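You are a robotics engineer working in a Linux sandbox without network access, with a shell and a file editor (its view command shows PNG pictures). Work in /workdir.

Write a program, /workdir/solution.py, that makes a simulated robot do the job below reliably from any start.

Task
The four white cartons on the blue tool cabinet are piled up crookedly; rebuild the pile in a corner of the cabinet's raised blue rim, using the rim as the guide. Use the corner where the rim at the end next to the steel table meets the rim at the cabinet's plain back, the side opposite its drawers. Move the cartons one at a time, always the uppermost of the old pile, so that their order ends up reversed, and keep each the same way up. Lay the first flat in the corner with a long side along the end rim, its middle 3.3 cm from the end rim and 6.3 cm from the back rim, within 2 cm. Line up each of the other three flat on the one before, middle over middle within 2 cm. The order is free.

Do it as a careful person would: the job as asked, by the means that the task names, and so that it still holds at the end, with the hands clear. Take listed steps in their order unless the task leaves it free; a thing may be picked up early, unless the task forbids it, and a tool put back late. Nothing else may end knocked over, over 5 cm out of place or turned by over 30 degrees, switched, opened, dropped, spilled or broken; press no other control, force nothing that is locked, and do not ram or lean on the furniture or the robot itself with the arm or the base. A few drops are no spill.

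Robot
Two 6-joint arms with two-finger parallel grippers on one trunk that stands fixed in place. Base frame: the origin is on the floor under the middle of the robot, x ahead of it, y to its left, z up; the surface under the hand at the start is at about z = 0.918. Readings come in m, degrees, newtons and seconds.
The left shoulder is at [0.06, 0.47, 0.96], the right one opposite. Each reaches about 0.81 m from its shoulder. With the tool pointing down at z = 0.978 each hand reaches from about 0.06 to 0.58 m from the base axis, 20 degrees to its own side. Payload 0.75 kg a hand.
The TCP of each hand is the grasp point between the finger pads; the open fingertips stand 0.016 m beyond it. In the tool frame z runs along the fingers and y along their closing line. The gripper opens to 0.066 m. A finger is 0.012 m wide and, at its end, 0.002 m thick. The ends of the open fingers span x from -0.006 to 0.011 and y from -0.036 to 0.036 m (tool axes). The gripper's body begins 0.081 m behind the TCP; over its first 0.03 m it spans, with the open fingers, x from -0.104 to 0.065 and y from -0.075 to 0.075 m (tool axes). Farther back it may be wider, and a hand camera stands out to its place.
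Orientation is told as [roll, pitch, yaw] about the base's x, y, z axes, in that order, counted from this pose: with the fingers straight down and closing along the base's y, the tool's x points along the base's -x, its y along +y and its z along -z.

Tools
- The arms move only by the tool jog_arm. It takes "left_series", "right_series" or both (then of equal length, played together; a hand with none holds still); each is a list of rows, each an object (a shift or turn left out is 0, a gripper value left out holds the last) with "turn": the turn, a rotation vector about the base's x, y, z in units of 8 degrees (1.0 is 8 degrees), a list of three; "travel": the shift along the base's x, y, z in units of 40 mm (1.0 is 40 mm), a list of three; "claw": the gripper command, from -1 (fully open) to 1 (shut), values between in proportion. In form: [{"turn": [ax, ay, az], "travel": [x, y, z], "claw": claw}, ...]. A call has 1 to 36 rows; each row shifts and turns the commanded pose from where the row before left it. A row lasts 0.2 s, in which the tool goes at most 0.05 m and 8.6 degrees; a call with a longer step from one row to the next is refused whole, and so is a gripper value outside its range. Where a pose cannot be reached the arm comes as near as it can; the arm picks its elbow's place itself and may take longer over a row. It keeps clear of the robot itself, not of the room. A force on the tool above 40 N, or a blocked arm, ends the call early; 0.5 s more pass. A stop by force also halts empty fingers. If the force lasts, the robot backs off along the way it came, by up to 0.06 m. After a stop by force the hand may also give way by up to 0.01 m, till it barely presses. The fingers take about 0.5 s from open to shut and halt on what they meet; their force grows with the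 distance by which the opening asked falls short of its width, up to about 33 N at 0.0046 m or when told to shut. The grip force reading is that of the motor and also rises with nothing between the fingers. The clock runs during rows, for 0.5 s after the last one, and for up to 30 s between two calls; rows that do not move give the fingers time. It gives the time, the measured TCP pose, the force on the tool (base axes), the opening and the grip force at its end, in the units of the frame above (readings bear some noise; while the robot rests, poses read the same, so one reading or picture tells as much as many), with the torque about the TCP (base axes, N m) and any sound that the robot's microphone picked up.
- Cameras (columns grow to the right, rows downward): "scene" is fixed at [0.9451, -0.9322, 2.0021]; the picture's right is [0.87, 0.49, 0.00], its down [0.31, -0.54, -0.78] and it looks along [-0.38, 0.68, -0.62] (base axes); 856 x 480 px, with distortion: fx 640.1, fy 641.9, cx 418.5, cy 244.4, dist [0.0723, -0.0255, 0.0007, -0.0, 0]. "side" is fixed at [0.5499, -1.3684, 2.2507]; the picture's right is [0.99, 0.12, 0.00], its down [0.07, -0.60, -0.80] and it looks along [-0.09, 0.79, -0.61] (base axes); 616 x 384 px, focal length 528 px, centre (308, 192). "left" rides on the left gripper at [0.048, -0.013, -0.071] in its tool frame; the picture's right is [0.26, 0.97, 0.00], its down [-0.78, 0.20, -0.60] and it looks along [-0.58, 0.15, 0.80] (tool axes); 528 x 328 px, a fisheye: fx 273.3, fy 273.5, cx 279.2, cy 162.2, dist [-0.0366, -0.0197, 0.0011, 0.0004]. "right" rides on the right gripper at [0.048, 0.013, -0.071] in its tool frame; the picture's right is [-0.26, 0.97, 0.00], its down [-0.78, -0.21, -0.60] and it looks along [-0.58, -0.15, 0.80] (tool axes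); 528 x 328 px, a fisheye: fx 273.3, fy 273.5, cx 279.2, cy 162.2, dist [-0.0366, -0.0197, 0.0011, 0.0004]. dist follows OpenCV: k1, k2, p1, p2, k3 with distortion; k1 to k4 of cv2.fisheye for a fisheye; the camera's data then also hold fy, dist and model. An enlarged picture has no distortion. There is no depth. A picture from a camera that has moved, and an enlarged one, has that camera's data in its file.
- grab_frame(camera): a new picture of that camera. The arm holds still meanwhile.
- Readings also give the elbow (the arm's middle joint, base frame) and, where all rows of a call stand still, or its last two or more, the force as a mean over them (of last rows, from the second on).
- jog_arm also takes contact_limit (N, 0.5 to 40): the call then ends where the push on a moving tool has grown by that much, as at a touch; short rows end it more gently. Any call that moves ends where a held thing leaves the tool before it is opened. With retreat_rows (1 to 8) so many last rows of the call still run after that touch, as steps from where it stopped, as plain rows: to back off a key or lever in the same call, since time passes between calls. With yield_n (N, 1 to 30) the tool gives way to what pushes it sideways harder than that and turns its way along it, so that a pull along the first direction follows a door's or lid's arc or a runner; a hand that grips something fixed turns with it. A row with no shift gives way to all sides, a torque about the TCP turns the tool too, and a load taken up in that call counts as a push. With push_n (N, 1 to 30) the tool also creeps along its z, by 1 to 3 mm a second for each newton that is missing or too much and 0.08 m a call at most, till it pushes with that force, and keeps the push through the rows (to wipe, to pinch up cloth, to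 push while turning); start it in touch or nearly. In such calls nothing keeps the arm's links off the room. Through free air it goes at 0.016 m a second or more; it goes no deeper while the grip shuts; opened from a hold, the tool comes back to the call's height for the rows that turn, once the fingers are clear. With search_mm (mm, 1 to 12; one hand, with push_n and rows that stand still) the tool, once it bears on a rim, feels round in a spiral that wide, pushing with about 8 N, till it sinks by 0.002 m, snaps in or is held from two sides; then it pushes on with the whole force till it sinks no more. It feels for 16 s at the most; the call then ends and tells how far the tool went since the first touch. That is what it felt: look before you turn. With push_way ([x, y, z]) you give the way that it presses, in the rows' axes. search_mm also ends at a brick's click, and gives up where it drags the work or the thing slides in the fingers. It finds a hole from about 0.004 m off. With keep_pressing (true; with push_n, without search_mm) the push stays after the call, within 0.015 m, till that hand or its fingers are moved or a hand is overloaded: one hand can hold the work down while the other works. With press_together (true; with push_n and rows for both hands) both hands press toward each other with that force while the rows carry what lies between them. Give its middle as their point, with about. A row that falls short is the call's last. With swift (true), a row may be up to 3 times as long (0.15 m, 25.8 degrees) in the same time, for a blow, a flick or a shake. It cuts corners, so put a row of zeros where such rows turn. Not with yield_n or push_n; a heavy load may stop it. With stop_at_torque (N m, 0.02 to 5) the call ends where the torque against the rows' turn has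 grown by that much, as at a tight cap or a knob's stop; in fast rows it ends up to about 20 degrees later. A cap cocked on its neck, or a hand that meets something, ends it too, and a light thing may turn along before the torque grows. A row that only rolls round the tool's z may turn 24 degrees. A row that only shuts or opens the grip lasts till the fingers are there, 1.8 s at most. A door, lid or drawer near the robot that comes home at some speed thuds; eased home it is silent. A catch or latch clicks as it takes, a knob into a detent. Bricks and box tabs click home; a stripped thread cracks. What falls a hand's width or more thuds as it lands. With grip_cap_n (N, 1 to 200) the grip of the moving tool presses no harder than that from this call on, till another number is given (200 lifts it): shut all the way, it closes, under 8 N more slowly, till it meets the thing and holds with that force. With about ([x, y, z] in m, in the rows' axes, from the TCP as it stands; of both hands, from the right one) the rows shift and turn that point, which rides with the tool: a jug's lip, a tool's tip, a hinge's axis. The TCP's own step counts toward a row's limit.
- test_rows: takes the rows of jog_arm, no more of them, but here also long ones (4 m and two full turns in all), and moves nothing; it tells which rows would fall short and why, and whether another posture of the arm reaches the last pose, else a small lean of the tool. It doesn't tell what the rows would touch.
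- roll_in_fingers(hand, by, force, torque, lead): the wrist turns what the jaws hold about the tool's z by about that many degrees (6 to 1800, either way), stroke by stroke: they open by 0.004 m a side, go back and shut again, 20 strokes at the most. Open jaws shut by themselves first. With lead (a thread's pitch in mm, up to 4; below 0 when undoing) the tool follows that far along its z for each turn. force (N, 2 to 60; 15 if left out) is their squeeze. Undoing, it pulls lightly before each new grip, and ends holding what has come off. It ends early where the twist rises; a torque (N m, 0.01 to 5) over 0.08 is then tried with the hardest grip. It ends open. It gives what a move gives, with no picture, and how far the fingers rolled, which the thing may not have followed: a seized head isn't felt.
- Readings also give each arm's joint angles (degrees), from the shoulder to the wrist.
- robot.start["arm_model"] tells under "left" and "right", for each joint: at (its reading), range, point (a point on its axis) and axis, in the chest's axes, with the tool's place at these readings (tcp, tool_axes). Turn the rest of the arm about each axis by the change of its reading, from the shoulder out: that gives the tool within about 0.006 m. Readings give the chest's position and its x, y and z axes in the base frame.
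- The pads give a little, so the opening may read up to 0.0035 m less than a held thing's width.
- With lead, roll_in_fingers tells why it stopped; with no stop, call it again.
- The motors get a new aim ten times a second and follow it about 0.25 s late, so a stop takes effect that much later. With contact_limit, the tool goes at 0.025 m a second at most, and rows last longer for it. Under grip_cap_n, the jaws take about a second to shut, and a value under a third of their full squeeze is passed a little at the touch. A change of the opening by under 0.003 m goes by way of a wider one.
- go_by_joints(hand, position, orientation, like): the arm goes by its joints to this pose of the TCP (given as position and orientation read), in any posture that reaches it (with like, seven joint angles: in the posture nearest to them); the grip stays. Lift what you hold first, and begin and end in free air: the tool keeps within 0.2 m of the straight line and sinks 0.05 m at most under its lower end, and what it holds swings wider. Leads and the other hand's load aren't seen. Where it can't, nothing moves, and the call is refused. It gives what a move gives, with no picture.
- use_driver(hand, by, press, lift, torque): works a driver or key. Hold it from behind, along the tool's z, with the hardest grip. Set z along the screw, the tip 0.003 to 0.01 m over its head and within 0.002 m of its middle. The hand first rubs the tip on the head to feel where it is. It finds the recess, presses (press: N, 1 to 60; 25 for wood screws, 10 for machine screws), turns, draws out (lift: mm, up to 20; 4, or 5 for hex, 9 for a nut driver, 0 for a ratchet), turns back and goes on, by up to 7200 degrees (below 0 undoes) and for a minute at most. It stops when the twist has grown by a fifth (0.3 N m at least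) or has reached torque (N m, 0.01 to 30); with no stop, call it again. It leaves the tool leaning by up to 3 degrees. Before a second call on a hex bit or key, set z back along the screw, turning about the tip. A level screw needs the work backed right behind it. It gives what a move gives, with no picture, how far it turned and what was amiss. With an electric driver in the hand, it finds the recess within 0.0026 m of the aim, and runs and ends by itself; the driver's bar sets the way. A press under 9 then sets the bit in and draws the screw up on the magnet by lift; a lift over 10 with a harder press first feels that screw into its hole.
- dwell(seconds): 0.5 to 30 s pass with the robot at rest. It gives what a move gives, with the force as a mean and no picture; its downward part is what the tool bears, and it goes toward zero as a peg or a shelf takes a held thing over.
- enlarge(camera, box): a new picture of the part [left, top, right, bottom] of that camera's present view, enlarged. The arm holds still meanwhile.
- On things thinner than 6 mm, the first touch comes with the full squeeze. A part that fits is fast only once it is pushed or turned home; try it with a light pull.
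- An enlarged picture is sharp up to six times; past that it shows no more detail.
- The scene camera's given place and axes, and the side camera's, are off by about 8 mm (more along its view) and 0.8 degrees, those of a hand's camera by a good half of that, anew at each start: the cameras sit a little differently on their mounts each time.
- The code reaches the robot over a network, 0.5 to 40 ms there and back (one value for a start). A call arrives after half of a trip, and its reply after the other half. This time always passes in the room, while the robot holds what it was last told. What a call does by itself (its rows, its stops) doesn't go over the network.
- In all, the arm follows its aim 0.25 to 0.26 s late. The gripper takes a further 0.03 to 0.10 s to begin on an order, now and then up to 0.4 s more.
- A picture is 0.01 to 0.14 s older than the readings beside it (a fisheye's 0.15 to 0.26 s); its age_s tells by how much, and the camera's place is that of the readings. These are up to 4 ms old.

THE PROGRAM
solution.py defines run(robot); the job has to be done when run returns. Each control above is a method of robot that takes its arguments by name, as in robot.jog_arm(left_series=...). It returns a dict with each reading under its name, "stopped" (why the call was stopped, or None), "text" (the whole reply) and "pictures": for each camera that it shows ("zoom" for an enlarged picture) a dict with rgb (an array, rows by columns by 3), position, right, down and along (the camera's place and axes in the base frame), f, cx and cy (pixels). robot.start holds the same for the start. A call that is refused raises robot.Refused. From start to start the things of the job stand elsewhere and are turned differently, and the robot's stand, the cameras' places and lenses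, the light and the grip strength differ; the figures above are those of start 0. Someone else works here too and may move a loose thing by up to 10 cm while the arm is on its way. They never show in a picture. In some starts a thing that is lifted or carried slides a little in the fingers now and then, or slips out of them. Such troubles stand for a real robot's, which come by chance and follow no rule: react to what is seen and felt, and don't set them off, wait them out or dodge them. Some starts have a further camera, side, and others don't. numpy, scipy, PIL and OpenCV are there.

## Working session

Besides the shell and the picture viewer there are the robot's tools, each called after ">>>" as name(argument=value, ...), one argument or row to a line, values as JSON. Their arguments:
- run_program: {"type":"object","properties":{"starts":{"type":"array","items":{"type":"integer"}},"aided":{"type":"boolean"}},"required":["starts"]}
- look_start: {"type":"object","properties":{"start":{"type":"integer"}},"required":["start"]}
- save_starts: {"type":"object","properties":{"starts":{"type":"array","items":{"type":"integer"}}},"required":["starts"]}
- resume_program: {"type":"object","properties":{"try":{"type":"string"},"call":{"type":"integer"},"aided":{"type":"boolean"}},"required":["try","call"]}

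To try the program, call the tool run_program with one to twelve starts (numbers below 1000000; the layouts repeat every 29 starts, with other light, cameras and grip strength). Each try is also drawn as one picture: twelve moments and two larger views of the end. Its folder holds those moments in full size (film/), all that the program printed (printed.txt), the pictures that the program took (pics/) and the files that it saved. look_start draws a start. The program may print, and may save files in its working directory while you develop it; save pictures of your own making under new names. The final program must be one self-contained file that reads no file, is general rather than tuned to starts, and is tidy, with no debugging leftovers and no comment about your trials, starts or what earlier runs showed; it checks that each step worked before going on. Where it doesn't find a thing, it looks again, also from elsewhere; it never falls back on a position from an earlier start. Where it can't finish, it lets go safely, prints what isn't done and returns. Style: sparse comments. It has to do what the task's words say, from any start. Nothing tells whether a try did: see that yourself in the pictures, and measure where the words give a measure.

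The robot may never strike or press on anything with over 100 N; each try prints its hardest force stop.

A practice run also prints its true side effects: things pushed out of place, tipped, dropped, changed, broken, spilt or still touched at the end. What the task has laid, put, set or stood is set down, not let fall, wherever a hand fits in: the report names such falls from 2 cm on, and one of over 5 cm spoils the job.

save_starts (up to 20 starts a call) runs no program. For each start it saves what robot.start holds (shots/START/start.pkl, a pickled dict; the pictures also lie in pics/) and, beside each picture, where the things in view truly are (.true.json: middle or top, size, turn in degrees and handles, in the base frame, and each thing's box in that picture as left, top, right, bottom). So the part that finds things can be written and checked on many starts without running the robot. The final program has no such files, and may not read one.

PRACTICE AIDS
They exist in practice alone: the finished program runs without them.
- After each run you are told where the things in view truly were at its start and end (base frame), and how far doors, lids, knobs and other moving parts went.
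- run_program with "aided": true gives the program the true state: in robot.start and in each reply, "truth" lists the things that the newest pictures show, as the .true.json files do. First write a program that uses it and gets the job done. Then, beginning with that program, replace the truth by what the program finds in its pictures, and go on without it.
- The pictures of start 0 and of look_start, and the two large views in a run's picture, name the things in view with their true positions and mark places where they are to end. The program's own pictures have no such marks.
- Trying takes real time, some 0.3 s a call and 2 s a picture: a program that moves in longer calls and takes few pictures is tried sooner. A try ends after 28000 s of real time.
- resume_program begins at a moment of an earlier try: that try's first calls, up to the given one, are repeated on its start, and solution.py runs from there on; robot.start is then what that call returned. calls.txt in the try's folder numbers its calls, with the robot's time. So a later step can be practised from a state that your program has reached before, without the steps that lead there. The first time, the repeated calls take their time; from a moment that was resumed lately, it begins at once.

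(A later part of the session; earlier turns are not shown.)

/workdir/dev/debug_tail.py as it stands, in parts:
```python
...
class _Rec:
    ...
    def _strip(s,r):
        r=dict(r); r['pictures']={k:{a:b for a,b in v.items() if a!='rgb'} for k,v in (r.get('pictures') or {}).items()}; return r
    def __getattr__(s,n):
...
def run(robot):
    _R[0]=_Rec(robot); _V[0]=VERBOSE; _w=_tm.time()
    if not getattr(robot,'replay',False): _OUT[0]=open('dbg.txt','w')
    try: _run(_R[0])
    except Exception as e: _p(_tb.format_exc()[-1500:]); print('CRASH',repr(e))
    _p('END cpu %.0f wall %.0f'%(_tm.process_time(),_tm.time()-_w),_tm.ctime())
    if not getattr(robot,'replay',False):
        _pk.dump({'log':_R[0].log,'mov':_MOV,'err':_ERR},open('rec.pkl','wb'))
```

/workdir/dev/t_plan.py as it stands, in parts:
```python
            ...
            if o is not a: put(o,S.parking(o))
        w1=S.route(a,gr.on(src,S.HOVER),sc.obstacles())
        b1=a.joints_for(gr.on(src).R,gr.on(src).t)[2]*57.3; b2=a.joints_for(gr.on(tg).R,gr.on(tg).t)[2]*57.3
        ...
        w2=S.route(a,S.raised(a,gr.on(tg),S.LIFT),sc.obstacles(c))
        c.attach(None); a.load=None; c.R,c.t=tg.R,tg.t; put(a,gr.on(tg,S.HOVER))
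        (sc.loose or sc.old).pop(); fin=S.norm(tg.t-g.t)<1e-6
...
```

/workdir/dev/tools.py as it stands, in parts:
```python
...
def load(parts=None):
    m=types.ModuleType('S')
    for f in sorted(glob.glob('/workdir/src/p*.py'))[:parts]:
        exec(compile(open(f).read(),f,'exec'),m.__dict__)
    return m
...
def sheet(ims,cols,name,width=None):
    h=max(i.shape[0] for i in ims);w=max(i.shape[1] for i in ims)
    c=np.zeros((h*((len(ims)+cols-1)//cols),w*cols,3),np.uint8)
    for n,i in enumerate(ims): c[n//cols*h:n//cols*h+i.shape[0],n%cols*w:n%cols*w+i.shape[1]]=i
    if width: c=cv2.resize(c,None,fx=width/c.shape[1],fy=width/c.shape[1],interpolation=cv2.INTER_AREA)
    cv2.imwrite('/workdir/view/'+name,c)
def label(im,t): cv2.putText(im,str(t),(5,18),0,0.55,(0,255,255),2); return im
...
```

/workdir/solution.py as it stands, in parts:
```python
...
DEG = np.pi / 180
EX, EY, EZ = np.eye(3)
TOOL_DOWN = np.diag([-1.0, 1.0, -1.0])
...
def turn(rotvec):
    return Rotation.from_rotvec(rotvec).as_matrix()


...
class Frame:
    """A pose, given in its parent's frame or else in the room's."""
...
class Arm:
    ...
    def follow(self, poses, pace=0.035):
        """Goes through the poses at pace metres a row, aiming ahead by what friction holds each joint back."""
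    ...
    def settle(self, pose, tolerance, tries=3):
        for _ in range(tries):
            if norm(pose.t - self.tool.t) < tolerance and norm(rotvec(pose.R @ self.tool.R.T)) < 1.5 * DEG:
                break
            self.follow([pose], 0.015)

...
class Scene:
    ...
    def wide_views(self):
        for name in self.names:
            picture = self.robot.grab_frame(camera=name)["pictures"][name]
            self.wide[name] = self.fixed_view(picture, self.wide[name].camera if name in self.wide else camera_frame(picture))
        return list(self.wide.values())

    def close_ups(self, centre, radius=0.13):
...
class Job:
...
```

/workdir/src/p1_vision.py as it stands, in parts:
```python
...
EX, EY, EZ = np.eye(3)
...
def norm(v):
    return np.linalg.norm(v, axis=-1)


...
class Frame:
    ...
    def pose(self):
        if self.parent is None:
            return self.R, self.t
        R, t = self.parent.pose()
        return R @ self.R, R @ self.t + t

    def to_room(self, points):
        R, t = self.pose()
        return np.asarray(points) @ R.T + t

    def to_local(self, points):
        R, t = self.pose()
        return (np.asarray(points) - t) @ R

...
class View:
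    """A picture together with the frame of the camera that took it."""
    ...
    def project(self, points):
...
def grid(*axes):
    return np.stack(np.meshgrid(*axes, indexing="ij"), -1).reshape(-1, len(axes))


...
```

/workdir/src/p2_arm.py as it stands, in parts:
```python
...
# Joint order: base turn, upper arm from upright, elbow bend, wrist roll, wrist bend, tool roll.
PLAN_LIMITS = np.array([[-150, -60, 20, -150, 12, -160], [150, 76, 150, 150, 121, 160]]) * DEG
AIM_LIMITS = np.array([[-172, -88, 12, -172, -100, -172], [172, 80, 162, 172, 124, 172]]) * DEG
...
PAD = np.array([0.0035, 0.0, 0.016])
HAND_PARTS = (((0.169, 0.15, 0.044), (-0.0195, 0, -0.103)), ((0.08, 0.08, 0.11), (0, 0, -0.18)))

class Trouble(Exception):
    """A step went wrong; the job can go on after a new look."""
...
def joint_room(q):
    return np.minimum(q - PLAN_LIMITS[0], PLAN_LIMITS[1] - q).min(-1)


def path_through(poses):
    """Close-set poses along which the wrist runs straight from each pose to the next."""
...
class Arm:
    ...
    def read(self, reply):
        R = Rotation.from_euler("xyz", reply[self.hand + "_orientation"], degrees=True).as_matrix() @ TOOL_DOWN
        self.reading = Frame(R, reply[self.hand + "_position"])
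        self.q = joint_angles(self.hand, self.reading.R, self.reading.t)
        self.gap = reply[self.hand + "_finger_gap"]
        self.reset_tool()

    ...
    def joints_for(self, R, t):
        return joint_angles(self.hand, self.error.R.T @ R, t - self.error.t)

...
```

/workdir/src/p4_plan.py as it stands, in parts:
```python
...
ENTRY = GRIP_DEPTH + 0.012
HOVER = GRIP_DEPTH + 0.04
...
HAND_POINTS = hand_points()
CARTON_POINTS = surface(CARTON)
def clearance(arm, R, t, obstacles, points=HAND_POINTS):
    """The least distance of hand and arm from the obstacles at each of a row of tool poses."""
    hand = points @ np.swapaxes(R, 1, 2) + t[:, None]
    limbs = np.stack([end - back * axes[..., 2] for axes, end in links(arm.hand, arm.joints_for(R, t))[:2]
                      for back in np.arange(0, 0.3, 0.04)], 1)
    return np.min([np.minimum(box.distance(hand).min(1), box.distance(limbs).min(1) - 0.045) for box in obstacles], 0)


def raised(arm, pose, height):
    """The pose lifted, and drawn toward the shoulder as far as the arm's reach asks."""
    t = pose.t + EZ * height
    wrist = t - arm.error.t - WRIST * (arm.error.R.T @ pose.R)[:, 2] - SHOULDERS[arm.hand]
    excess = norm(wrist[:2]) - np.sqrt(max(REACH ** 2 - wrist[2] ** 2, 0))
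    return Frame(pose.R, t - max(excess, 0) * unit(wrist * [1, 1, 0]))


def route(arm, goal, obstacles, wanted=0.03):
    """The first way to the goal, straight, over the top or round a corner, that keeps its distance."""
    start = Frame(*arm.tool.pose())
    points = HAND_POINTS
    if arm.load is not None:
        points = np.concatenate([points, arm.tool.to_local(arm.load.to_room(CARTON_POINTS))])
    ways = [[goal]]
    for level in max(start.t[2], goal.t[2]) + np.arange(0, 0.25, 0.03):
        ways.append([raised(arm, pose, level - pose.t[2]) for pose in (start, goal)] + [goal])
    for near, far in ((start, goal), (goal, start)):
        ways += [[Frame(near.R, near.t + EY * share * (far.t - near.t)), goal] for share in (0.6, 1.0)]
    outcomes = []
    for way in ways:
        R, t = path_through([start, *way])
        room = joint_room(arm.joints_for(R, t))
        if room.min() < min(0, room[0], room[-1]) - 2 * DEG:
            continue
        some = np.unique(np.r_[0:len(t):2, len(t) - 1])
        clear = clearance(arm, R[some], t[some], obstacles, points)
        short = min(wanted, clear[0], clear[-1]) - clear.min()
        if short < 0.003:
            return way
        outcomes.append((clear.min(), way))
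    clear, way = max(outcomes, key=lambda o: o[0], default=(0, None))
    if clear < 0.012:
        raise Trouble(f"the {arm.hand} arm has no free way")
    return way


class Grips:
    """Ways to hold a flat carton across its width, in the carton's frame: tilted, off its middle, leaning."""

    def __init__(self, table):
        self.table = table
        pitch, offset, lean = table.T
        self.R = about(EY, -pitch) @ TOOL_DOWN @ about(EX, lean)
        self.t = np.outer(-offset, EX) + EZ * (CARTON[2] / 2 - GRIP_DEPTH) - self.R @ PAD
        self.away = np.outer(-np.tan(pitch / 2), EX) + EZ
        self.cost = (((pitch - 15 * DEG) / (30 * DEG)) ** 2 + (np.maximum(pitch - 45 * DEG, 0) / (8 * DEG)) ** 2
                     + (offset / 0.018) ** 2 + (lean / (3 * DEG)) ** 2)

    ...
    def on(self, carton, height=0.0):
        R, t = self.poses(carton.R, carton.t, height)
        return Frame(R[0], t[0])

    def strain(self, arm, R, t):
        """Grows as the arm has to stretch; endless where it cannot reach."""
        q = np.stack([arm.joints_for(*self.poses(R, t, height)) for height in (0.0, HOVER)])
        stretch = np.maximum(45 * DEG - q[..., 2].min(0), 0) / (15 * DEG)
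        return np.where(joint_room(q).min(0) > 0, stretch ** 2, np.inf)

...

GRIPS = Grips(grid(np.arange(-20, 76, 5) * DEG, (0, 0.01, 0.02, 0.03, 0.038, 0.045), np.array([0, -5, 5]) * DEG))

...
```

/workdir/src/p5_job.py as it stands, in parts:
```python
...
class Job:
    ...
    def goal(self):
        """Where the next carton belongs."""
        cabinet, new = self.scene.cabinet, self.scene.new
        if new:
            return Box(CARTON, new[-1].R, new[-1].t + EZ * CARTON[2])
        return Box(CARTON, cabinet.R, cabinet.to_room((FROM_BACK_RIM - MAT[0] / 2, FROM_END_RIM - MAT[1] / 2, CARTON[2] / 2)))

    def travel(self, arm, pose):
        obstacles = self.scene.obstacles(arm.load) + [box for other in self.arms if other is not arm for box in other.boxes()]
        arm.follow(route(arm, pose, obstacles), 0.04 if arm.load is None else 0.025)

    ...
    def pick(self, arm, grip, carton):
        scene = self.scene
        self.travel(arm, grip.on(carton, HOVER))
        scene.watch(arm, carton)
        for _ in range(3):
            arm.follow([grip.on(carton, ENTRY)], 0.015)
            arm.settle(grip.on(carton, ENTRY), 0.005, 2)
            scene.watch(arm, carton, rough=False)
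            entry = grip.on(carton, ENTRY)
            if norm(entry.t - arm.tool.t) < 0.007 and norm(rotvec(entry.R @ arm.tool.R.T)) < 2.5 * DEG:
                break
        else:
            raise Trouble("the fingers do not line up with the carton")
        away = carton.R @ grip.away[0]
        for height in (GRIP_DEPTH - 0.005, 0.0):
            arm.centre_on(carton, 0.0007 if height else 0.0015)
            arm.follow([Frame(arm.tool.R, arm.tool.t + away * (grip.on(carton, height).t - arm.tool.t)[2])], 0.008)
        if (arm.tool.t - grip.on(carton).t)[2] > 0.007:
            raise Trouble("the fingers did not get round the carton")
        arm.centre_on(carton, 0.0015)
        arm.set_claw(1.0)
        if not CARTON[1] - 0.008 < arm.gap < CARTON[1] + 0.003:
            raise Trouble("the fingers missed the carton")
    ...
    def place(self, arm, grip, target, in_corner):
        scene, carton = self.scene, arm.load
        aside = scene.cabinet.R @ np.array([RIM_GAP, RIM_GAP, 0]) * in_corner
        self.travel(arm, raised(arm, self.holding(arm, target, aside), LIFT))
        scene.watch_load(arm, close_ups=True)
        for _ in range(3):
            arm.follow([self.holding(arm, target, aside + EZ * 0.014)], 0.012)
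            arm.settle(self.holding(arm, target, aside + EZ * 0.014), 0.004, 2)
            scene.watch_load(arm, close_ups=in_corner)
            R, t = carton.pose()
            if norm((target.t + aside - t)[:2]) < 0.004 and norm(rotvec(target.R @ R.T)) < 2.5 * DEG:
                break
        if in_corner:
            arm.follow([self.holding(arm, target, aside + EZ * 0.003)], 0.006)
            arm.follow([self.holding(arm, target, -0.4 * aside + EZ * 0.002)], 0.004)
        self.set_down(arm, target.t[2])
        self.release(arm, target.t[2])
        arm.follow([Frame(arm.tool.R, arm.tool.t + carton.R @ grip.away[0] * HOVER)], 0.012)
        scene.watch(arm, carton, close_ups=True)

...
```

```bash
cd /workdir; cat > dev/replay.py <<'E'
"""Replays a recorded run through the current sources as far as the calls agree in kind."""
from dev.tools import *
import os,re
from PIL import Image
class Diverged(BaseException): pass
class Fake:
    replay=True
    class Refused(Exception): pass
    def __init__(s,run):
        s.dir=glob.glob(f'/workdir/runs/{run}*')[0]
        s.log=pickle.load(open(s.dir+'/rec.pkl','rb'))['log']; s.i=0
        s.files={}
        for f in sorted(glob.glob(s.dir+'/pics/*.json')):
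            if 'true' in f: continue
            s.files.setdefault(re.sub(r'^\d+_','',os.path.basename(f))[:-5],[]).append(f[:-5]+'.png')
        s.used={}
        s.paths={}
        for i,(n,k,r) in enumerate(s.log):
            for c in r['pictures']:
                j=s.used.get(c,0); s.used[c]=j+1
                s.paths[i,c]=s.files[c][j] if j<len(s.files[c]) else None
        s.start=s.reply(0)
    def reply(s,i):
        r=dict(s.log[i][2]); r['pictures']={c:dict(p,rgb=np.array(Image.open(s.paths[i,c]).convert('RGB'))) for c,p in r['pictures'].items()}
        return r
    def __getattr__(s,n):
        def call(**k):
            s.i+=1
            if s.i>=len(s.log) or s.log[s.i][0]!=n: raise Diverged((s.i,n,s.log[s.i][0] if s.i<len(s.log) else None))
            return s.reply(s.i)
        return call
def debug_module(src=None,verbose=1):
    if src:
        m=types.ModuleType('S'); exec(compile(open(src).read(),src,'exec'),m.__dict__); m.VERBOSE=verbose; return m
    m=load(); m.VERBOSE=verbose
    exec(compile(open('/workdir/dev/debug_tail.py').read(),'/workdir/dev/debug_tail.py','exec'),m.__dict__)
    return m
E
cat > /tmp/a.py <<'E'
from dev.replay import *
F=Fake('006')
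ims=[]
for i in (26,27,46,66,67,135):
    p=F.reply(i)['pictures']['zoom']; ims.append(label(cv2.resize((255*(p['rgb'][:,:,::-1]/255.)**.55).astype(np.uint8),(640,380)),i))
d=cv2.imread('/workdir/runs/006_start15/film/00_0s.png'); print(d.shape)
sheet(ims,2,'a.png')
print({k:len(v) for k,v in F.files.items()},F.used)
E
./py /tmp/a.py; ls runs/006_start15/film
```

```text
00_0s.png
01_13s.png
02_31s.png
03_45s.png
04_56s.png
05_73s.png
06_84s.png
07_101s.png
08_113s.png
09_127s.png
10_150s.png
11_161s.pngTraceback (most recent call last):
  File "/tmp/a.py", line 2, in <module>
    F=Fake('006')
  File "/workdir/dev/replay.py", line 11, in __init__
    s.log=pickle.load(open(s.dir+'/rec.pkl','rb'))['log']; s.i=0
                      ~~~~^^^^^^^^^^^^^^^^^^^^^^^
FileNotFoundError: [Errno 2] No such file or directory: '/workdir/runs/006_start15/rec.pkl'
```

View /workdir/view/a.png

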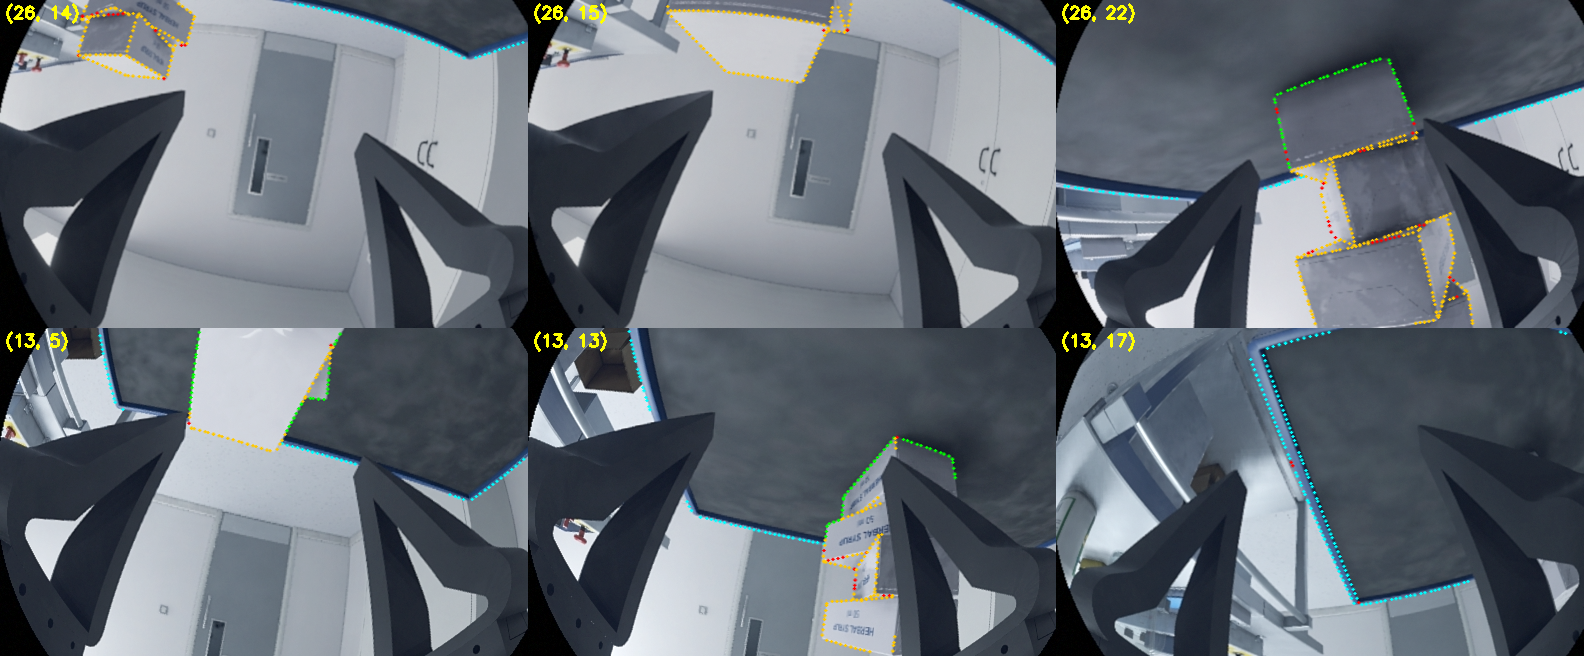

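```bash
cd /workdir; sed -i "s/if not getattr(robot,'replay',False)/if getattr(robot,'replay',False) is not True/" dev/debug_tail.py; ls runs/006_start15/pics | grep zoom.png | tr '\n' ' '; cat > /tmp/a.py <<'E'
from dev.tools import *
f=sorted(glob.glob('/workdir/runs/006_start15/pics/*zoom.png'))
ims=[]
for i in (4,5,10,11):
    im=cv2.imread(f[i]); ims.append(label(cv2.resize((255*(im/255.)**.55).astype(np.uint8),(640,380)),i))
sheet(ims,2,'a.png')
E
./py /tmp/a.py
```

```text
005_zoom.png 007_zoom.png 008_zoom.png 009_zoom.png 032_zoom.png 033_zoom.png 037_zoom.png 038_zoom.png 043_zoom.png 044_zoom.png 054_zoom.png 055_zoom.png 056_zoom.png 057_zoom.png 079_zoom.png 080_zoom.png 094_zoom.png 095_zoom.png 096_zoom.png 097_zoom.png 120_zoom.png 121_zoom.png 131_zoom.png 132_zoom.png 133_zoom.png 134_zoom.png 157_zoom.png 158_zoom.png 168_zoom.png 169_zoom.png 
```

View /workdir/view/a.png

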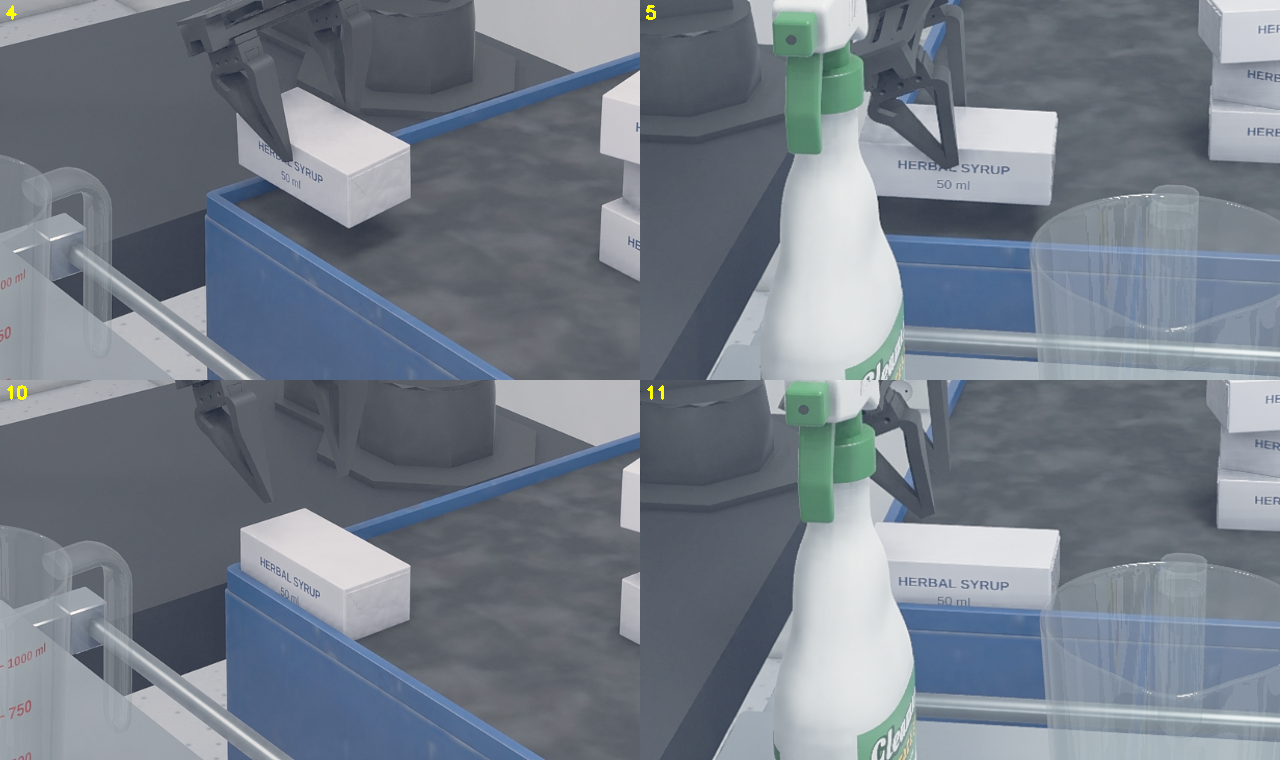

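```bash
cd /workdir; cat src/p*.py > solution.py; cat >> solution.py <<'E'

def run(robot):
    import pickle
    J=Job(robot); sc=J.scene; a=J.arms[0]
    sc.wide_views(); del sc.wide['side']
    cam=sc.wide['scene'].camera
    p=np.array([0.42,0.2,1.17]); d=p-cam.t; az=np.arctan2(d[1],d[0]); print(cam.t,az/DEG)
    out=[]
    for yaw in (az-np.pi/2,az-np.pi):
        g=Frame(turn(EZ*yaw)@TOOL_DOWN,p); a.follow([g]); a.settle(g,.002)
        a.read(robot.dwell(seconds=.5))
        v=sc.close_ups(p+EZ*.1,.15)[0]
        out.append((v.rgb,v.focal,v.centre,cam.R,cam.t,a.tool.R,a.tool.t))
    pickle.dump(out,open('hand.pkl','wb'))
E
```

```text
(no output)
```

>>> run_program(
  starts=[15],
  aided=true,
)

```text
start 15: the program ran to its end; ended at 22 s after 14 calls; force stops 0; side effects: none; picture: runs/007_start15/film.png
truly, at the start (base frame, m): white carton middle [0.569, 0.29, 1.03], turned -95.0 degrees; tool cabinet top top [0.5, 0.43, 0.89], turned 90.0 degrees; white carton middle [0.559, 0.295, 0.99], turned -74.0 degrees; white carton middle [0.57, 0.29, 0.95], turned -108.0 degrees; white carton middle [0.564, 0.29, 0.91], turned -90.0 degrees; spray cleaner trigger middle [0.34, -0.257, 1.143], turned to -0.0 degrees (shut 0.0, open 20.0); ink pad middle [0.335, -0.45, 0.926], turned 90.0 degrees; rubber stamp middle [0.34, -0.58, 0.957], turned 90.0 degrees; spray cleaner middle [0.34, -0.22, 1.053], turned 90.0 degrees; batch record pad middle [0.485, -0.53, 0.921], turned 90.0 degrees; sponge middle [0.495, -0.375, 0.934]; stop gate middle [0.572, -0.606, 0.981], turned to 0.0 degrees (shut 0.0, open 90.0); drain jug middle [0.49, -0.21, 0.99], turned 90.0 degrees
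truly, at the end (base frame, m): white carton middle [0.569, 0.29, 1.03], turned -95.0 degrees; tool cabinet top top [0.5, 0.43, 0.89], turned 90.0 degrees; white carton middle [0.559, 0.295, 0.99], turned -74.0 degrees; white carton middle [0.57, 0.29, 0.95], turned -108.0 degrees; white carton middle [0.564, 0.29, 0.91], turned -90.0 degrees; spray cleaner trigger middle [0.34, -0.257, 1.143], turned to -0.0 degrees (shut 0.0, open 20.0); ink pad middle [0.335, -0.45, 0.926], turned 90.0 degrees; rubber stamp middle [0.34, -0.58, 0.957], turned 90.0 degrees; spray cleaner middle [0.34, -0.22, 1.053], turned 90.0 degrees; batch record pad middle [0.485, -0.53, 0.921], turned 90.0 degrees; sponge middle [0.495, -0.375, 0.934]; stop gate middle [0.572, -0.606, 0.981], turned to 0.0 degrees (shut 0.0, open 90.0); drain jug middle [0.49, -0.21, 0.99], turned 90.0 degrees; top tool cabinet drawer middle [0.596, 0.43, 0.808], slid to 0.0 (shut 0.0, open 0.375)
truly, parts that move: spray cleaner trigger turns from 0 (shut) to 20 (open) degrees: -0 at the start, -0 to -0 on the way, -0 at the end; stop gate turns from 0 (shut) to 90 (open) degrees: 0 at the start, 0 to 0 on the way, 0 at the end; top tool cabinet drawer slides from 0 (shut) to 375 (open) mm: 0 at the start, 0 to 0 on the way, 0 at the end
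[ 1.261  -0.5756  1.4403] 137.31665331964263
```

```bash
cd /workdir; cat > /tmp/a.py <<'E'
from dev.tools import *
S=load()
ims=[]
for n,(rgb,f,c,Rc,tc,R,t) in enumerate(pickle.load(open(glob.glob('runs/007*/hand.pkl')[0],'rb'))):
    v=S.View(dict(rgb=rgb,f=f[0],fy=f[1],cx=c[0],cy=c[1]),S.Frame(Rc,tc)); T=S.Frame(R,t)
    im=cv2.resize((255*(rgb[:,:,::-1]/255.)**.5).astype(np.uint8),None,fx=1.5,fy=1.5)
    for a in np.arange(-.1,.101,.02):
        for z in np.arange(-.2,.021,.02):
            uv=v.project(T.to_room([a,0,z] if n==0 else [0,a,z]))[0]*1.5
            cv2.circle(im,tuple(uv.astype(int)),2,(0,0,255) if abs(a)<1e-6 or abs(z+.1)<1e-6 or abs(z)<1e-6 else (0,255,0),-1)
    ims.append(im[:,300:1000])
sheet(ims,2,'a.png')
E
./py /tmp/a.py
```

```text
(no output)
```

View /workdir/view/a.png

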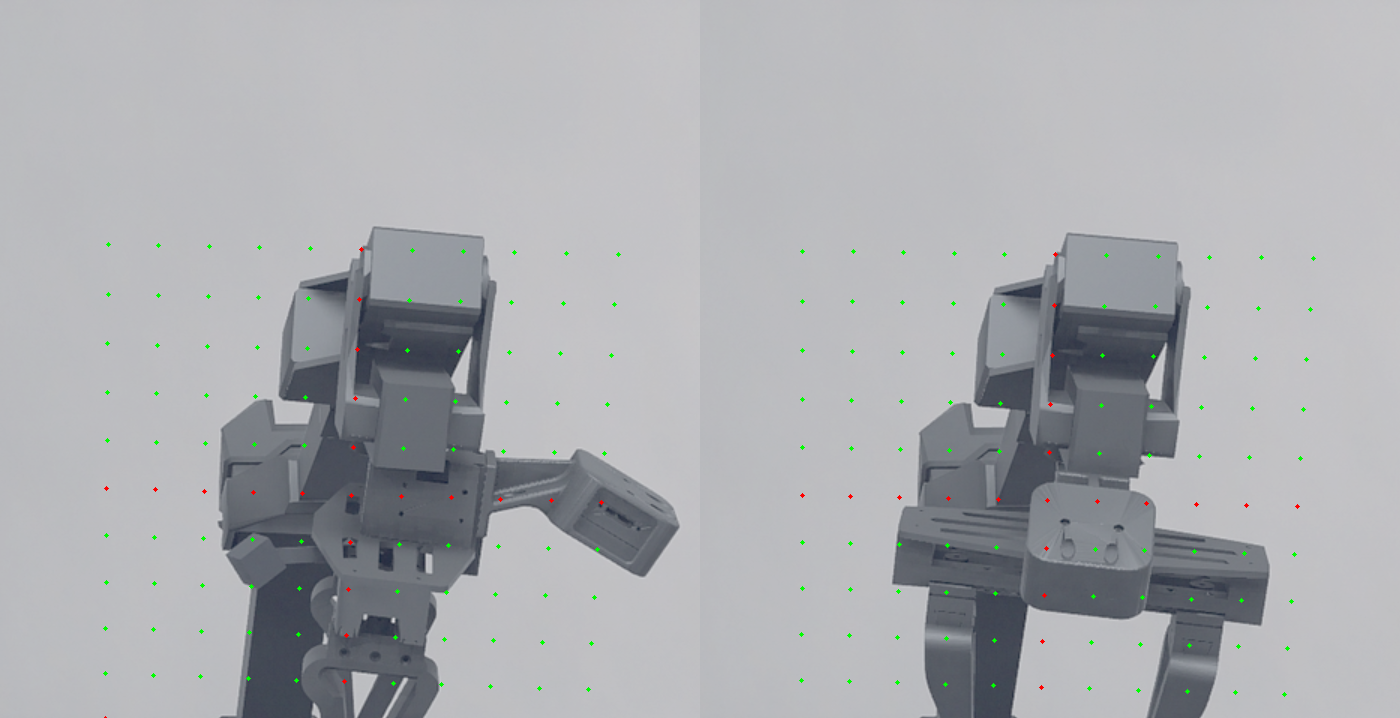

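```bash
cd /workdir; python3 - <<'E'
p='/workdir/src/p2_arm.py'
s=open(p).read()
s=s.replace('''HAND_PARTS = (((0.169, 0.15, 0.044), (-0.0195, 0, -0.103)), ((0.08, 0.08, 0.11), (0, 0, -0.18)))''',
'''# Sizes and middles of the finger rail, the hand camera, the housing opposite it and the wrist.
HAND_PARTS = (((0.07, 0.152, 0.045), (0, 0, -0.0925)), ((0.036, 0.056, 0.034), (0.048, 0, -0.083)),
              ((0.09, 0.056, 0.055), (-0.075, 0, -0.1025)), ((0.074, 0.074, 0.115), (0, 0, -0.1675)))''')
open(p,'w').write(s)
p='/workdir/src/p4_plan.py'
s=open(p).read()
s=s.replace("for height in (0.0, HOVER)])","for height in (0.0, ENTRY)])")
s=s.replace("stretch = np.maximum(45 * DEG - q[..., 2].min(0), 0) / (15 * DEG)","stretch = np.maximum(48 * DEG - q[..., 2].min(0), 0) / (12 * DEG)")
s=s.replace("[[-150, -60, 20,","[[-150, -60, 22,")
s=s.replace("""GRIPS = Grips(grid(np.arange(-20, 76, 5) * DEG, (0, 0.01, 0.02, 0.03, 0.038, 0.045), np.array([0, -5, 5]) * DEG))""",
"""GRIPS = Grips(grid(np.arange(-10, 76, 5) * DEG, np.arange(-0.03, 0.041, 0.01), np.array([0, -5, 5, -9, 9]) * DEG))""")
s=s.replace("(lean / (3 * DEG)) ** 2","(lean / (4 * DEG)) ** 2")
open(p,'w').write(s)
p='/workdir/src/p5_job.py'
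s=open(p).read()
s=s.replace("self.travel(arm, grip.on(carton, HOVER))","self.travel(arm, raised(arm, grip.on(carton, HOVER), 0))")
s=s.replace("arm.follow([Frame(arm.tool.R, arm.tool.t + carton.R @ grip.away[0] * HOVER)], 0.012)","""away = carton.R @ grip.away[0]
        arm.follow([Frame(arm.tool.R, arm.tool.t + away * ENTRY), raised(arm, Frame(arm.tool.R, arm.tool.t + away * HOVER), 0)], 0.012)""")
s=s.replace("-0.4 * aside + EZ * 0.002","-0.2 * aside + EZ * 0.002")
open(p,'w').write(s)
E
sed -i 's/gr.on(src,S.HOVER)/S.raised(a,gr.on(src,S.HOVER),0)/; s/put(a,gr.on(tg,S.HOVER))/put(a,S.raised(a,gr.on(tg,S.HOVER),0)); S.route(a,S.parking(a),sc.obstacles())/' dev/t_plan.py; ./py dev/t_plan.py 0 29
```

```text
0 L25/0/0(78,51); L30/0/0(87,49); L35/0/0(100,46); L45/0/0(110,47); 0.4s look [23, 4]
1 L45/10/0(70,36); L45/0/5(69,39); L50/0/5(88,37); L20/0/0(55,58)> R45/0/0(41,69); 2.3s look [23, 7]
2 L45/10/5(68,36); L50/10/5(65,36); L55/10/5(91,34); L25/0/0(56,48)> R50/0/0(38,66); 4.0s look [23, 9]
3 R35/0/0(52,95); R20/0/0(51,82); R25/0/0(48,80); R10/0/0(46,62); 1.4s look [23, 7]
4 L40/0/0(53,47)> R40/0/0(42,95); L40/0/0(51,47)> R40/0/0(42,91); L40/0/0(68,47)> R40/0/0(42,87); L40/0/0(67,47)> R40/0/0(42,81); 2.9s look [23, 12]
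5 R50/0/0(44,89); R35/0/0(51,79); R35/0/-5(38,79); Trouble('the right arm has no free way') 3.0s look [23, 5]
6 L45/10/0(79,36); R50/10/0(40,83); L50/0/5(100,37); R50/0/-5(37,78); 3.0s look [23, 7]
7 L35/0/0(45,73); L35/0/0(46,69); L25/0/0(47,57); L25/0/0(50,49); 0.3s look [24, 4]
8 L50/10/5(75,28); R40/0/0(48,93); R50/0/-5(29,98); R40/0/0(45,83); 2.8s look [23, 7]
9 L50/0/0(47,38); L50/0/5(43,43); L50/0/5(69,37); L35/0/0(44,66)> R45/0/0(41,69); 2.3s look [23, 7]
10 R55/10/0(32,103); R45/0/0(50,96); L40/0/0(49,71)> R40/0/0(46,89); R45/0/0(46,86); 2.4s look [23, 7]
11 L40/0/0(48,60); L45/0/0(45,59); L35/0/0(61,46); L30/-20/5(53,38); 2.3s look [23, 4]
12 L40/0/0(51,76); L40/0/0(49,72); L30/0/0(52,61); L30/0/0(55,53); 0.3s look [24, 4]
13 L45/0/0(70,42); L45/0/0(65,37); L45/0/5(87,40); L15/0/0(54,65)> R40/0/0(45,71); 1.5s look [23, 5]
14 L25/0/0(80,51); L30/0/0(90,49); L35/0/0(102,46); L45/0/0(113,47); 0.3s look [23, 4]
15 L20/0/0(50,89); L15/0/0(52,82); L15/0/0(58,76); L15/0/0(64,69); 0.3s look [25, 3]
16 L50/10/0(46,40); L50/10/5(40,45); L50/0/5(65,37); L40/0/0(45,68)> R45/0/0(41,69); 3.3s look [23, 7]
17 L35/0/0(50,73); L35/0/0(46,69); L20/0/0(48,53); L15/-10/5(46,45); 0.5s look [24, 4]
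18 R55/20/0(30,115); R45/0/0(45,106); L45/0/0(43,64)> R35/0/0(50,96); R45/0/0(41,97); 1.9s look [22, 9]
19 L50/10/5(73,28); R40/0/0(45,93); R45/0/-9(33,99); R40/0/0(42,83); 2.7s look [23, 7]
20 R45/10/0(42,88); R35/0/0(52,79); R35/0/-5(39,79); Trouble('the right arm has no free way') 3.0s look [23, 5]
21 L35/0/0(51,57); L35/0/0(50,53); L35/0/0(68,46); L45/0/0(75,47); 0.3s look [23, 4]
22 L35/0/0(53,57); L35/0/0(50,53); L35/0/0(70,46); L45/0/0(75,47); 0.3s look [23, 4]
23 L45/0/0(48,57); L45/0/0(43,53); L45/0/0(65,47); L50/0/0(66,45); 0.3s look [24, 5]
24 L45/0/0(80,42); L45/0/0(77,37); L45/0/5(96,40); L15/0/0(66,65)> R40/0/0(45,71); 1.6s look [23, 5]
25 L30/0/0(53,48)> R15/0/0(51,83); L25/0/0(49,54)> R25/0/0(50,85); L20/0/0(58,50)> R25/0/0(50,80); L20/0/0(60,50)> R25/0/0(50,73); 4.3s look [23, 7]
26 L60/30/5(27,56)> R15/0/0(66,94); R50/20/0(33,110); L55/10/0(33,55)> R15/0/0(59,84); R50/20/-5(33,105); 3.9s look [22, 9]
27 L55/20/5(44,25); R45/10/0(40,92); L45/0/0(42,65)> R45/0/0(43,87); R50/10/0(40,86); 2.4s look [23, 8]
28 L35/0/0(47,54)> R15/0/0(55,83); R50/10/-5(32,103); L25/0/0(53,73)> R40/0/0(41,89); L20/0/0(47,50)> R25/0/0(50,73); 5.0s look [23, 7]
```

```bash
cd /workdir; python3 - <<'E'
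p='/workdir/src/p4_plan.py'
s=open(p).read()
a=s.index('def route('); b=s.index('class Grips')
s=s[:a]+'''def ways(arm, start, goal):
    """Ways to the goal: straight, over the top, round a corner, and with a step aside at either end."""
    def over(a, b, level):
        return [raised(arm, pose, level - pose.t[2]) for pose in (a, b)] + [goal]

    top = max(start.t[2], goal.t[2])
    yield [goal]
    for rise in np.arange(0, 0.25, 0.03):
        yield over(start, goal, top + rise)
    for (near, far), share in itertools.product(((start, goal), (goal, start)), (0.6, 1.0)):
        yield [Frame(near.R, near.t + EY * share * (far.t - near.t)), goal]
    for length, rise, angle in grid((0.05, 0.1), (0.01, 0.05, 0.12), np.arange(8) * np.pi / 4):
        aside = length * turn(EZ * angle)[:, 0]
        yield over(Frame(start.R, start.t + aside), goal, top + rise)
        yield over(start, Frame(goal.R, goal.t + aside), top + rise)


def route(arm, goal, obstacles, wanted=0.03):
    """The first way to the goal that keeps its distance, or else the one that keeps the most."""
    start = Frame(*arm.tool.pose())
    points = HAND_POINTS
    if arm.load is not None:
        points = np.concatenate([points, arm.tool.to_local(arm.load.to_room(CARTON_POINTS))])
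    outcomes = []
    for way in ways(arm, start, goal):
        R, t = path_through([start, *way])
        room = joint_room(arm.joints_for(R, t))
        if room.min() < min(0, room[0], room[-1]) - 2 * DEG:
            continue
        some = np.unique(np.r_[0:len(t):2, len(t) - 1])
        clear = clearance(arm, R[some], t[some], obstacles, points)
        # Next to a tight end the way may be as tight, but it has to widen from there.
        allowed = np.min([clear[i] + 0.15 * norm(t[some] - t[i]) for i in (0, -1)], 0)
        short = (np.minimum(wanted, allowed) - clear).max()
        if short < 0.004:
            return way
        outcomes.append((clear.min() - min(0.012, clear[0] - 0.003, clear[-1] - 0.003), -short, way))
    outcomes = [outcome for outcome in outcomes if outcome[0] > 0]
    if not outcomes:
        raise Trouble(f"the {arm.hand} arm has no free way")
    return max(outcomes, key=lambda outcome: outcome[1])[2]


'''+s[b:]
open(p,'w').write(s)
E
./py dev/t_plan.py 0 29 | awk '{print $1, $(NF-5),$(NF-4), $(NF-3)}' | tr '\n' '|'; ./build 2
```

```text
0 L35/0/0(100,46); L45/0/0(110,47); 0.4s|1 L20/0/0(55,58)> R45/0/0(41,69); 2.3s|2 L25/0/0(56,48)> R50/0/0(38,66); 4.1s|3 R25/0/0(48,80); R10/0/0(46,62); 3.2s|4 L40/0/0(67,47)> R40/0/0(42,81); 2.9s|5 free way') 4.9s|6 L50/0/5(100,37); R50/0/-5(37,78); 3.2s|7 L25/0/0(47,57); L25/0/0(50,49); 0.3s|8 R50/0/-5(29,98); R40/0/0(45,83); 3.0s|9 L35/0/0(44,66)> R45/0/0(41,69); 2.4s|10 R40/0/0(46,89); R45/0/0(46,86); 2.7s|11 L35/0/0(61,46); L30/-20/5(53,38); 2.4s|12 L30/0/0(52,61); L30/0/0(55,53); 0.3s|13 L15/0/0(54,65)> R40/0/0(45,71); 1.6s|14 L35/0/0(102,46); L45/0/0(113,47); 0.3s|15 L15/0/0(58,76); L15/0/0(64,69); 0.3s|16 L40/0/0(45,68)> R45/0/0(41,69); 3.4s|17 L20/0/0(48,53); L15/-10/5(46,45); 0.6s|18 R35/0/0(50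,96); R45/0/0(41,97); 1.8s|19 R45/0/-9(33,99); R40/0/0(42,83); 2.7s|20 free way') 4.5s|21 L35/0/0(68,46); L45/0/0(75,47); 0.3s|22 L35/0/0(70,46); L45/0/0(75,47); 0.3s|23 L45/0/0(65,47); L50/0/0(66,45); 0.3s|24 L15/0/0(66,65)> R40/0/0(45,71); 1.6s|25 L20/0/0(60,50)> R25/0/0(50,73); 4.4s|26 R15/0/0(59,84); R50/20/-5(33,105); 3.9s|27 R45/0/0(43,87); R50/10/0(40,86); 3.1s|28 L20/0/0(47,50)> R25/0/0(50,73); 4.9s|1318 solution.py
```

>>> run_program(
  starts=[26,5,2,10],
  aided=true,
)

```text
start 26: the program ran to its end; ended at 35 s after 21 calls; force stops 0; side effects: none; picture: runs/008_start26/film.png
truly, at the start (base frame, m): white carton middle [0.613, -0.01, 1.03], turned -95.0 degrees; tool cabinet top top [0.5, 0.13, 0.89], turned 90.0 degrees; white carton middle [0.603, -0.005, 0.99], turned -74.0 degrees; white carton middle [0.614, -0.01, 0.95], turned -108.0 degrees; white carton middle [0.608, -0.01, 0.91], turned -90.0 degrees
truly, at the end (base frame, m): white carton middle [0.613, -0.01, 1.03], turned -95.0 degrees; tool cabinet top top [0.5, 0.13, 0.89], turned 90.0 degrees; white carton middle [0.603, -0.005, 0.99], turned -74.0 degrees; white carton middle [0.614, -0.01, 0.95], turned -108.0 degrees; white carton middle [0.608, -0.01, 0.91], turned -90.0 degrees; top tool cabinet drawer middle [0.596, 0.13, 0.808], slid to 0.0 (shut 0.0, open 0.375); spray cleaner trigger middle [0.34, -0.557, 1.143], turned to -0.0 degrees (shut 0.0, open 20.0); spray cleaner middle [0.34, -0.52, 1.053], turned 90.0 degrees; second tool cabinet drawer middle [0.596, 0.13, 0.722], slid to 0.0 (shut 0.0, open 0.375); drain jug middle [0.49, -0.51, 0.99], turned 90.0 degrees; third tool cabinet drawer middle [0.596, 0.13, 0.637],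 slid to 0.0 (shut 0.0, open 0.375)
truly, parts that move: spray cleaner trigger turns from 0 (shut) to 20 (open) degrees: -0 at the start, -0 to -0 on the way, -0 at the end; top tool cabinet drawer slides from 0 (shut) to 375 (open) mm: 0 at the start, 0 to 0 on the way, 0 at the end; second tool cabinet drawer slides from 0 (shut) to 375 (open) mm: 0 at the start, 0 to 0 on the way, 0 at the end; third tool cabinet drawer slides from 0 (shut) to 375 (open) mm: 0 at the start, 0 to 0 on the way, 0 at the end
CRASH Trouble('the fingers did not get round the carton')

start 5: the program ran to its end; ended at 119 s after 110 calls; force stops 0; side effects: none; picture: runs/008_start5/film.png
truly, at the start (base frame, m): white carton middle [0.495, -0.044, 1.03], turned -95.0 degrees; tool cabinet top top [0.5, 0.23, 0.89], turned 90.0 degrees; white carton middle [0.485, -0.039, 0.99], turned -74.0 degrees; white carton middle [0.496, -0.044, 0.95], turned -108.0 degrees; white carton middle [0.49, -0.044, 0.91], turned -90.0 degrees; spray cleaner trigger middle [0.34, -0.457, 1.143], turned to -0.0 degrees (shut 0.0, open 20.0); spray cleaner middle [0.34, -0.42, 1.053], turned 90.0 degrees; drain jug middle [0.49, -0.41, 0.99], turned 90.0 degrees
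truly, at the end (base frame, m): white carton middle [0.342, -0.069, 0.91], turned -90.0 degrees; tool cabinet top top [0.5, 0.23, 0.89], turned 90.0 degrees; white carton middle [0.345, -0.073, 0.95], turned -90.0 degrees; white carton middle [0.348, -0.076, 0.99], turned -91.0 degrees; white carton middle [0.49, -0.044, 0.91], turned -90.0 degrees; spray cleaner middle [0.34, -0.42, 1.053], turned 90.0 degrees; spray cleaner trigger middle [0.34, -0.457, 1.143], turned to -0.0 degrees (shut 0.0, open 20.0); drain jug middle [0.49, -0.41, 0.99], turned 90.0 degrees
truly, parts that move: spray cleaner trigger turns from 0 (shut) to 20 (open) degrees: -0 at the start, -0 to -0 on the way, -0 at the end; top tool cabinet drawer slides from 0 (shut) to 375 (open) mm: 0 at the start, 0 to 0 on the way, 0 at the end; second tool cabinet drawer slides from 0 (shut) to 375 (open) mm: 0 at the start, 0 to 0 on the way, 0 at the end; third tool cabinet drawer slides from 0 (shut) to 375 (open) mm: 0 at the start, 0 to 0 on the way, 0 at the end
CRASH Halt('a carton is out of reach')

start 2: the program ran to its end; ended at 40 s after 25 calls; force stops 0; side effects: carton was dropped, not set down; picture: runs/008_start2/film.png
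truly, at the start (base frame, m): white carton middle [0.498, 0.09, 1.03], turned -95.0 degrees; tool cabinet top top [0.6, 0.23, 0.89], turned 90.0 degrees; white carton middle [0.488, 0.095, 0.99], turned -74.0 degrees; white carton middle [0.499, 0.09, 0.95], turned -108.0 degrees; white carton middle [0.493, 0.09, 0.91], turned -90.0 degrees; spray cleaner trigger middle [0.44, -0.457, 1.143], turned to -0.0 degrees (shut 0.0, open 20.0); spray cleaner middle [0.44, -0.42, 1.053], turned 90.0 degrees; ink pad middle [0.435, -0.65, 0.926], turned 90.0 degrees; drain jug middle [0.59, -0.41, 0.99], turned 90.0 degrees; sponge middle [0.595, -0.575, 0.934]; rubber stamp middle [0.44, -0.78, 0.957], turned 90.0 degrees
truly, at the end (base frame, m): white carton middle [0.415, -0.008, 0.916], turned -82.0 degrees; tool cabinet top top [0.6, 0.23, 0.89], turned 90.0 degrees; white carton middle [0.488, 0.095, 0.99], turned -74.0 degrees; white carton middle [0.5, 0.09, 0.95], turned -108.0 degrees; white carton middle [0.493, 0.09, 0.91], turned -90.0 degrees; spray cleaner trigger middle [0.44, -0.457, 1.143], turned to -0.0 degrees (shut 0.0, open 20.0); spray cleaner middle [0.44, -0.42, 1.053], turned 90.0 degrees; drain jug middle [0.59, -0.41, 0.99], turned 90.0 degrees; top tool cabinet drawer middle [0.696, 0.23, 0.808], slid to 0.0 (shut 0.0, open 0.375)
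truly, parts that move: spray cleaner trigger turns from 0 (shut) to 20 (open) degrees: -0 at the start, -0 to -0 on the way, -0 at the end; top tool cabinet drawer slides from 0 (shut) to 375 (open) mm: 0 at the start, 0 to 0 on the way, 0 at the end; second tool cabinet drawer slides from 0 (shut) to 375 (open) mm: 0 at the start, 0 to 0 on the way, 0 at the end
CRASH Trouble('the left arm was stopped: stopped in row 14 (left hand): the held thing left the tool; the commanded pose is now the measured one')

start 10: the program ran to its end; ended at 231 s after 196 calls; force stops 0; side effects: none; picture: runs/008_start10/film.png
truly, at the start (base frame, m): white carton middle [0.495, -0.001, 1.03], turned -95.0 degrees; tool cabinet top top [0.5, 0.18, 0.89], turned 90.0 degrees; white carton middle [0.485, 0.004, 0.99], turned -74.0 degrees; white carton middle [0.496, -0.001, 0.95], turned -108.0 degrees; white carton middle [0.49, -0.001, 0.91], turned -90.0 degrees; spray cleaner trigger middle [0.34, -0.507, 1.143], turned to -0.0 degrees (shut 0.0, open 20.0); spray cleaner middle [0.34, -0.47, 1.053], turned 90.0 degrees; drain jug middle [0.49, -0.46, 0.99], turned 90.0 degrees
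truly, at the end (base frame, m): white carton middle [0.342, -0.121, 0.91], turned -90.0 degrees; tool cabinet top top [0.5, 0.18, 0.89], turned 90.0 degrees; white carton middle [0.344, -0.124, 0.95], turned -90.0 degrees; white carton middle [0.344, -0.124, 0.99], turned -90.0 degrees; white carton middle [0.342, -0.126, 1.03], turned -87.0 degrees; spray cleaner trigger middle [0.34, -0.507, 1.143], turned to -0.0 degrees (shut 0.0, open 20.0); spray cleaner middle [0.34, -0.47, 1.053], turned 90.0 degrees; drain jug middle [0.49, -0.46, 0.99], turned 90.0 degrees
truly, parts that move: spray cleaner trigger turns from 0 (shut) to 20 (open) degrees: -0 at the start, -0 to -0 on the way, -0 at the end; top tool cabinet drawer slides from 0 (shut) to 375 (open) mm: 0 at the start, 0 to 0 on the way, 0 at the end; second tool cabinet drawer slides from 0 (shut) to 375 (open) mm: 0 at the start, 0 to 0 on the way, 0 at the end; third tool cabinet drawer slides from 0 (shut) to 375 (open) mm: 0 at the start, 0 to 0 on the way, 0 at the end; fourth tool cabinet drawer slides from 0 (shut) to 375 (open) mm: 0 at the start, 0 to 0 on the way, 0 at the end
```

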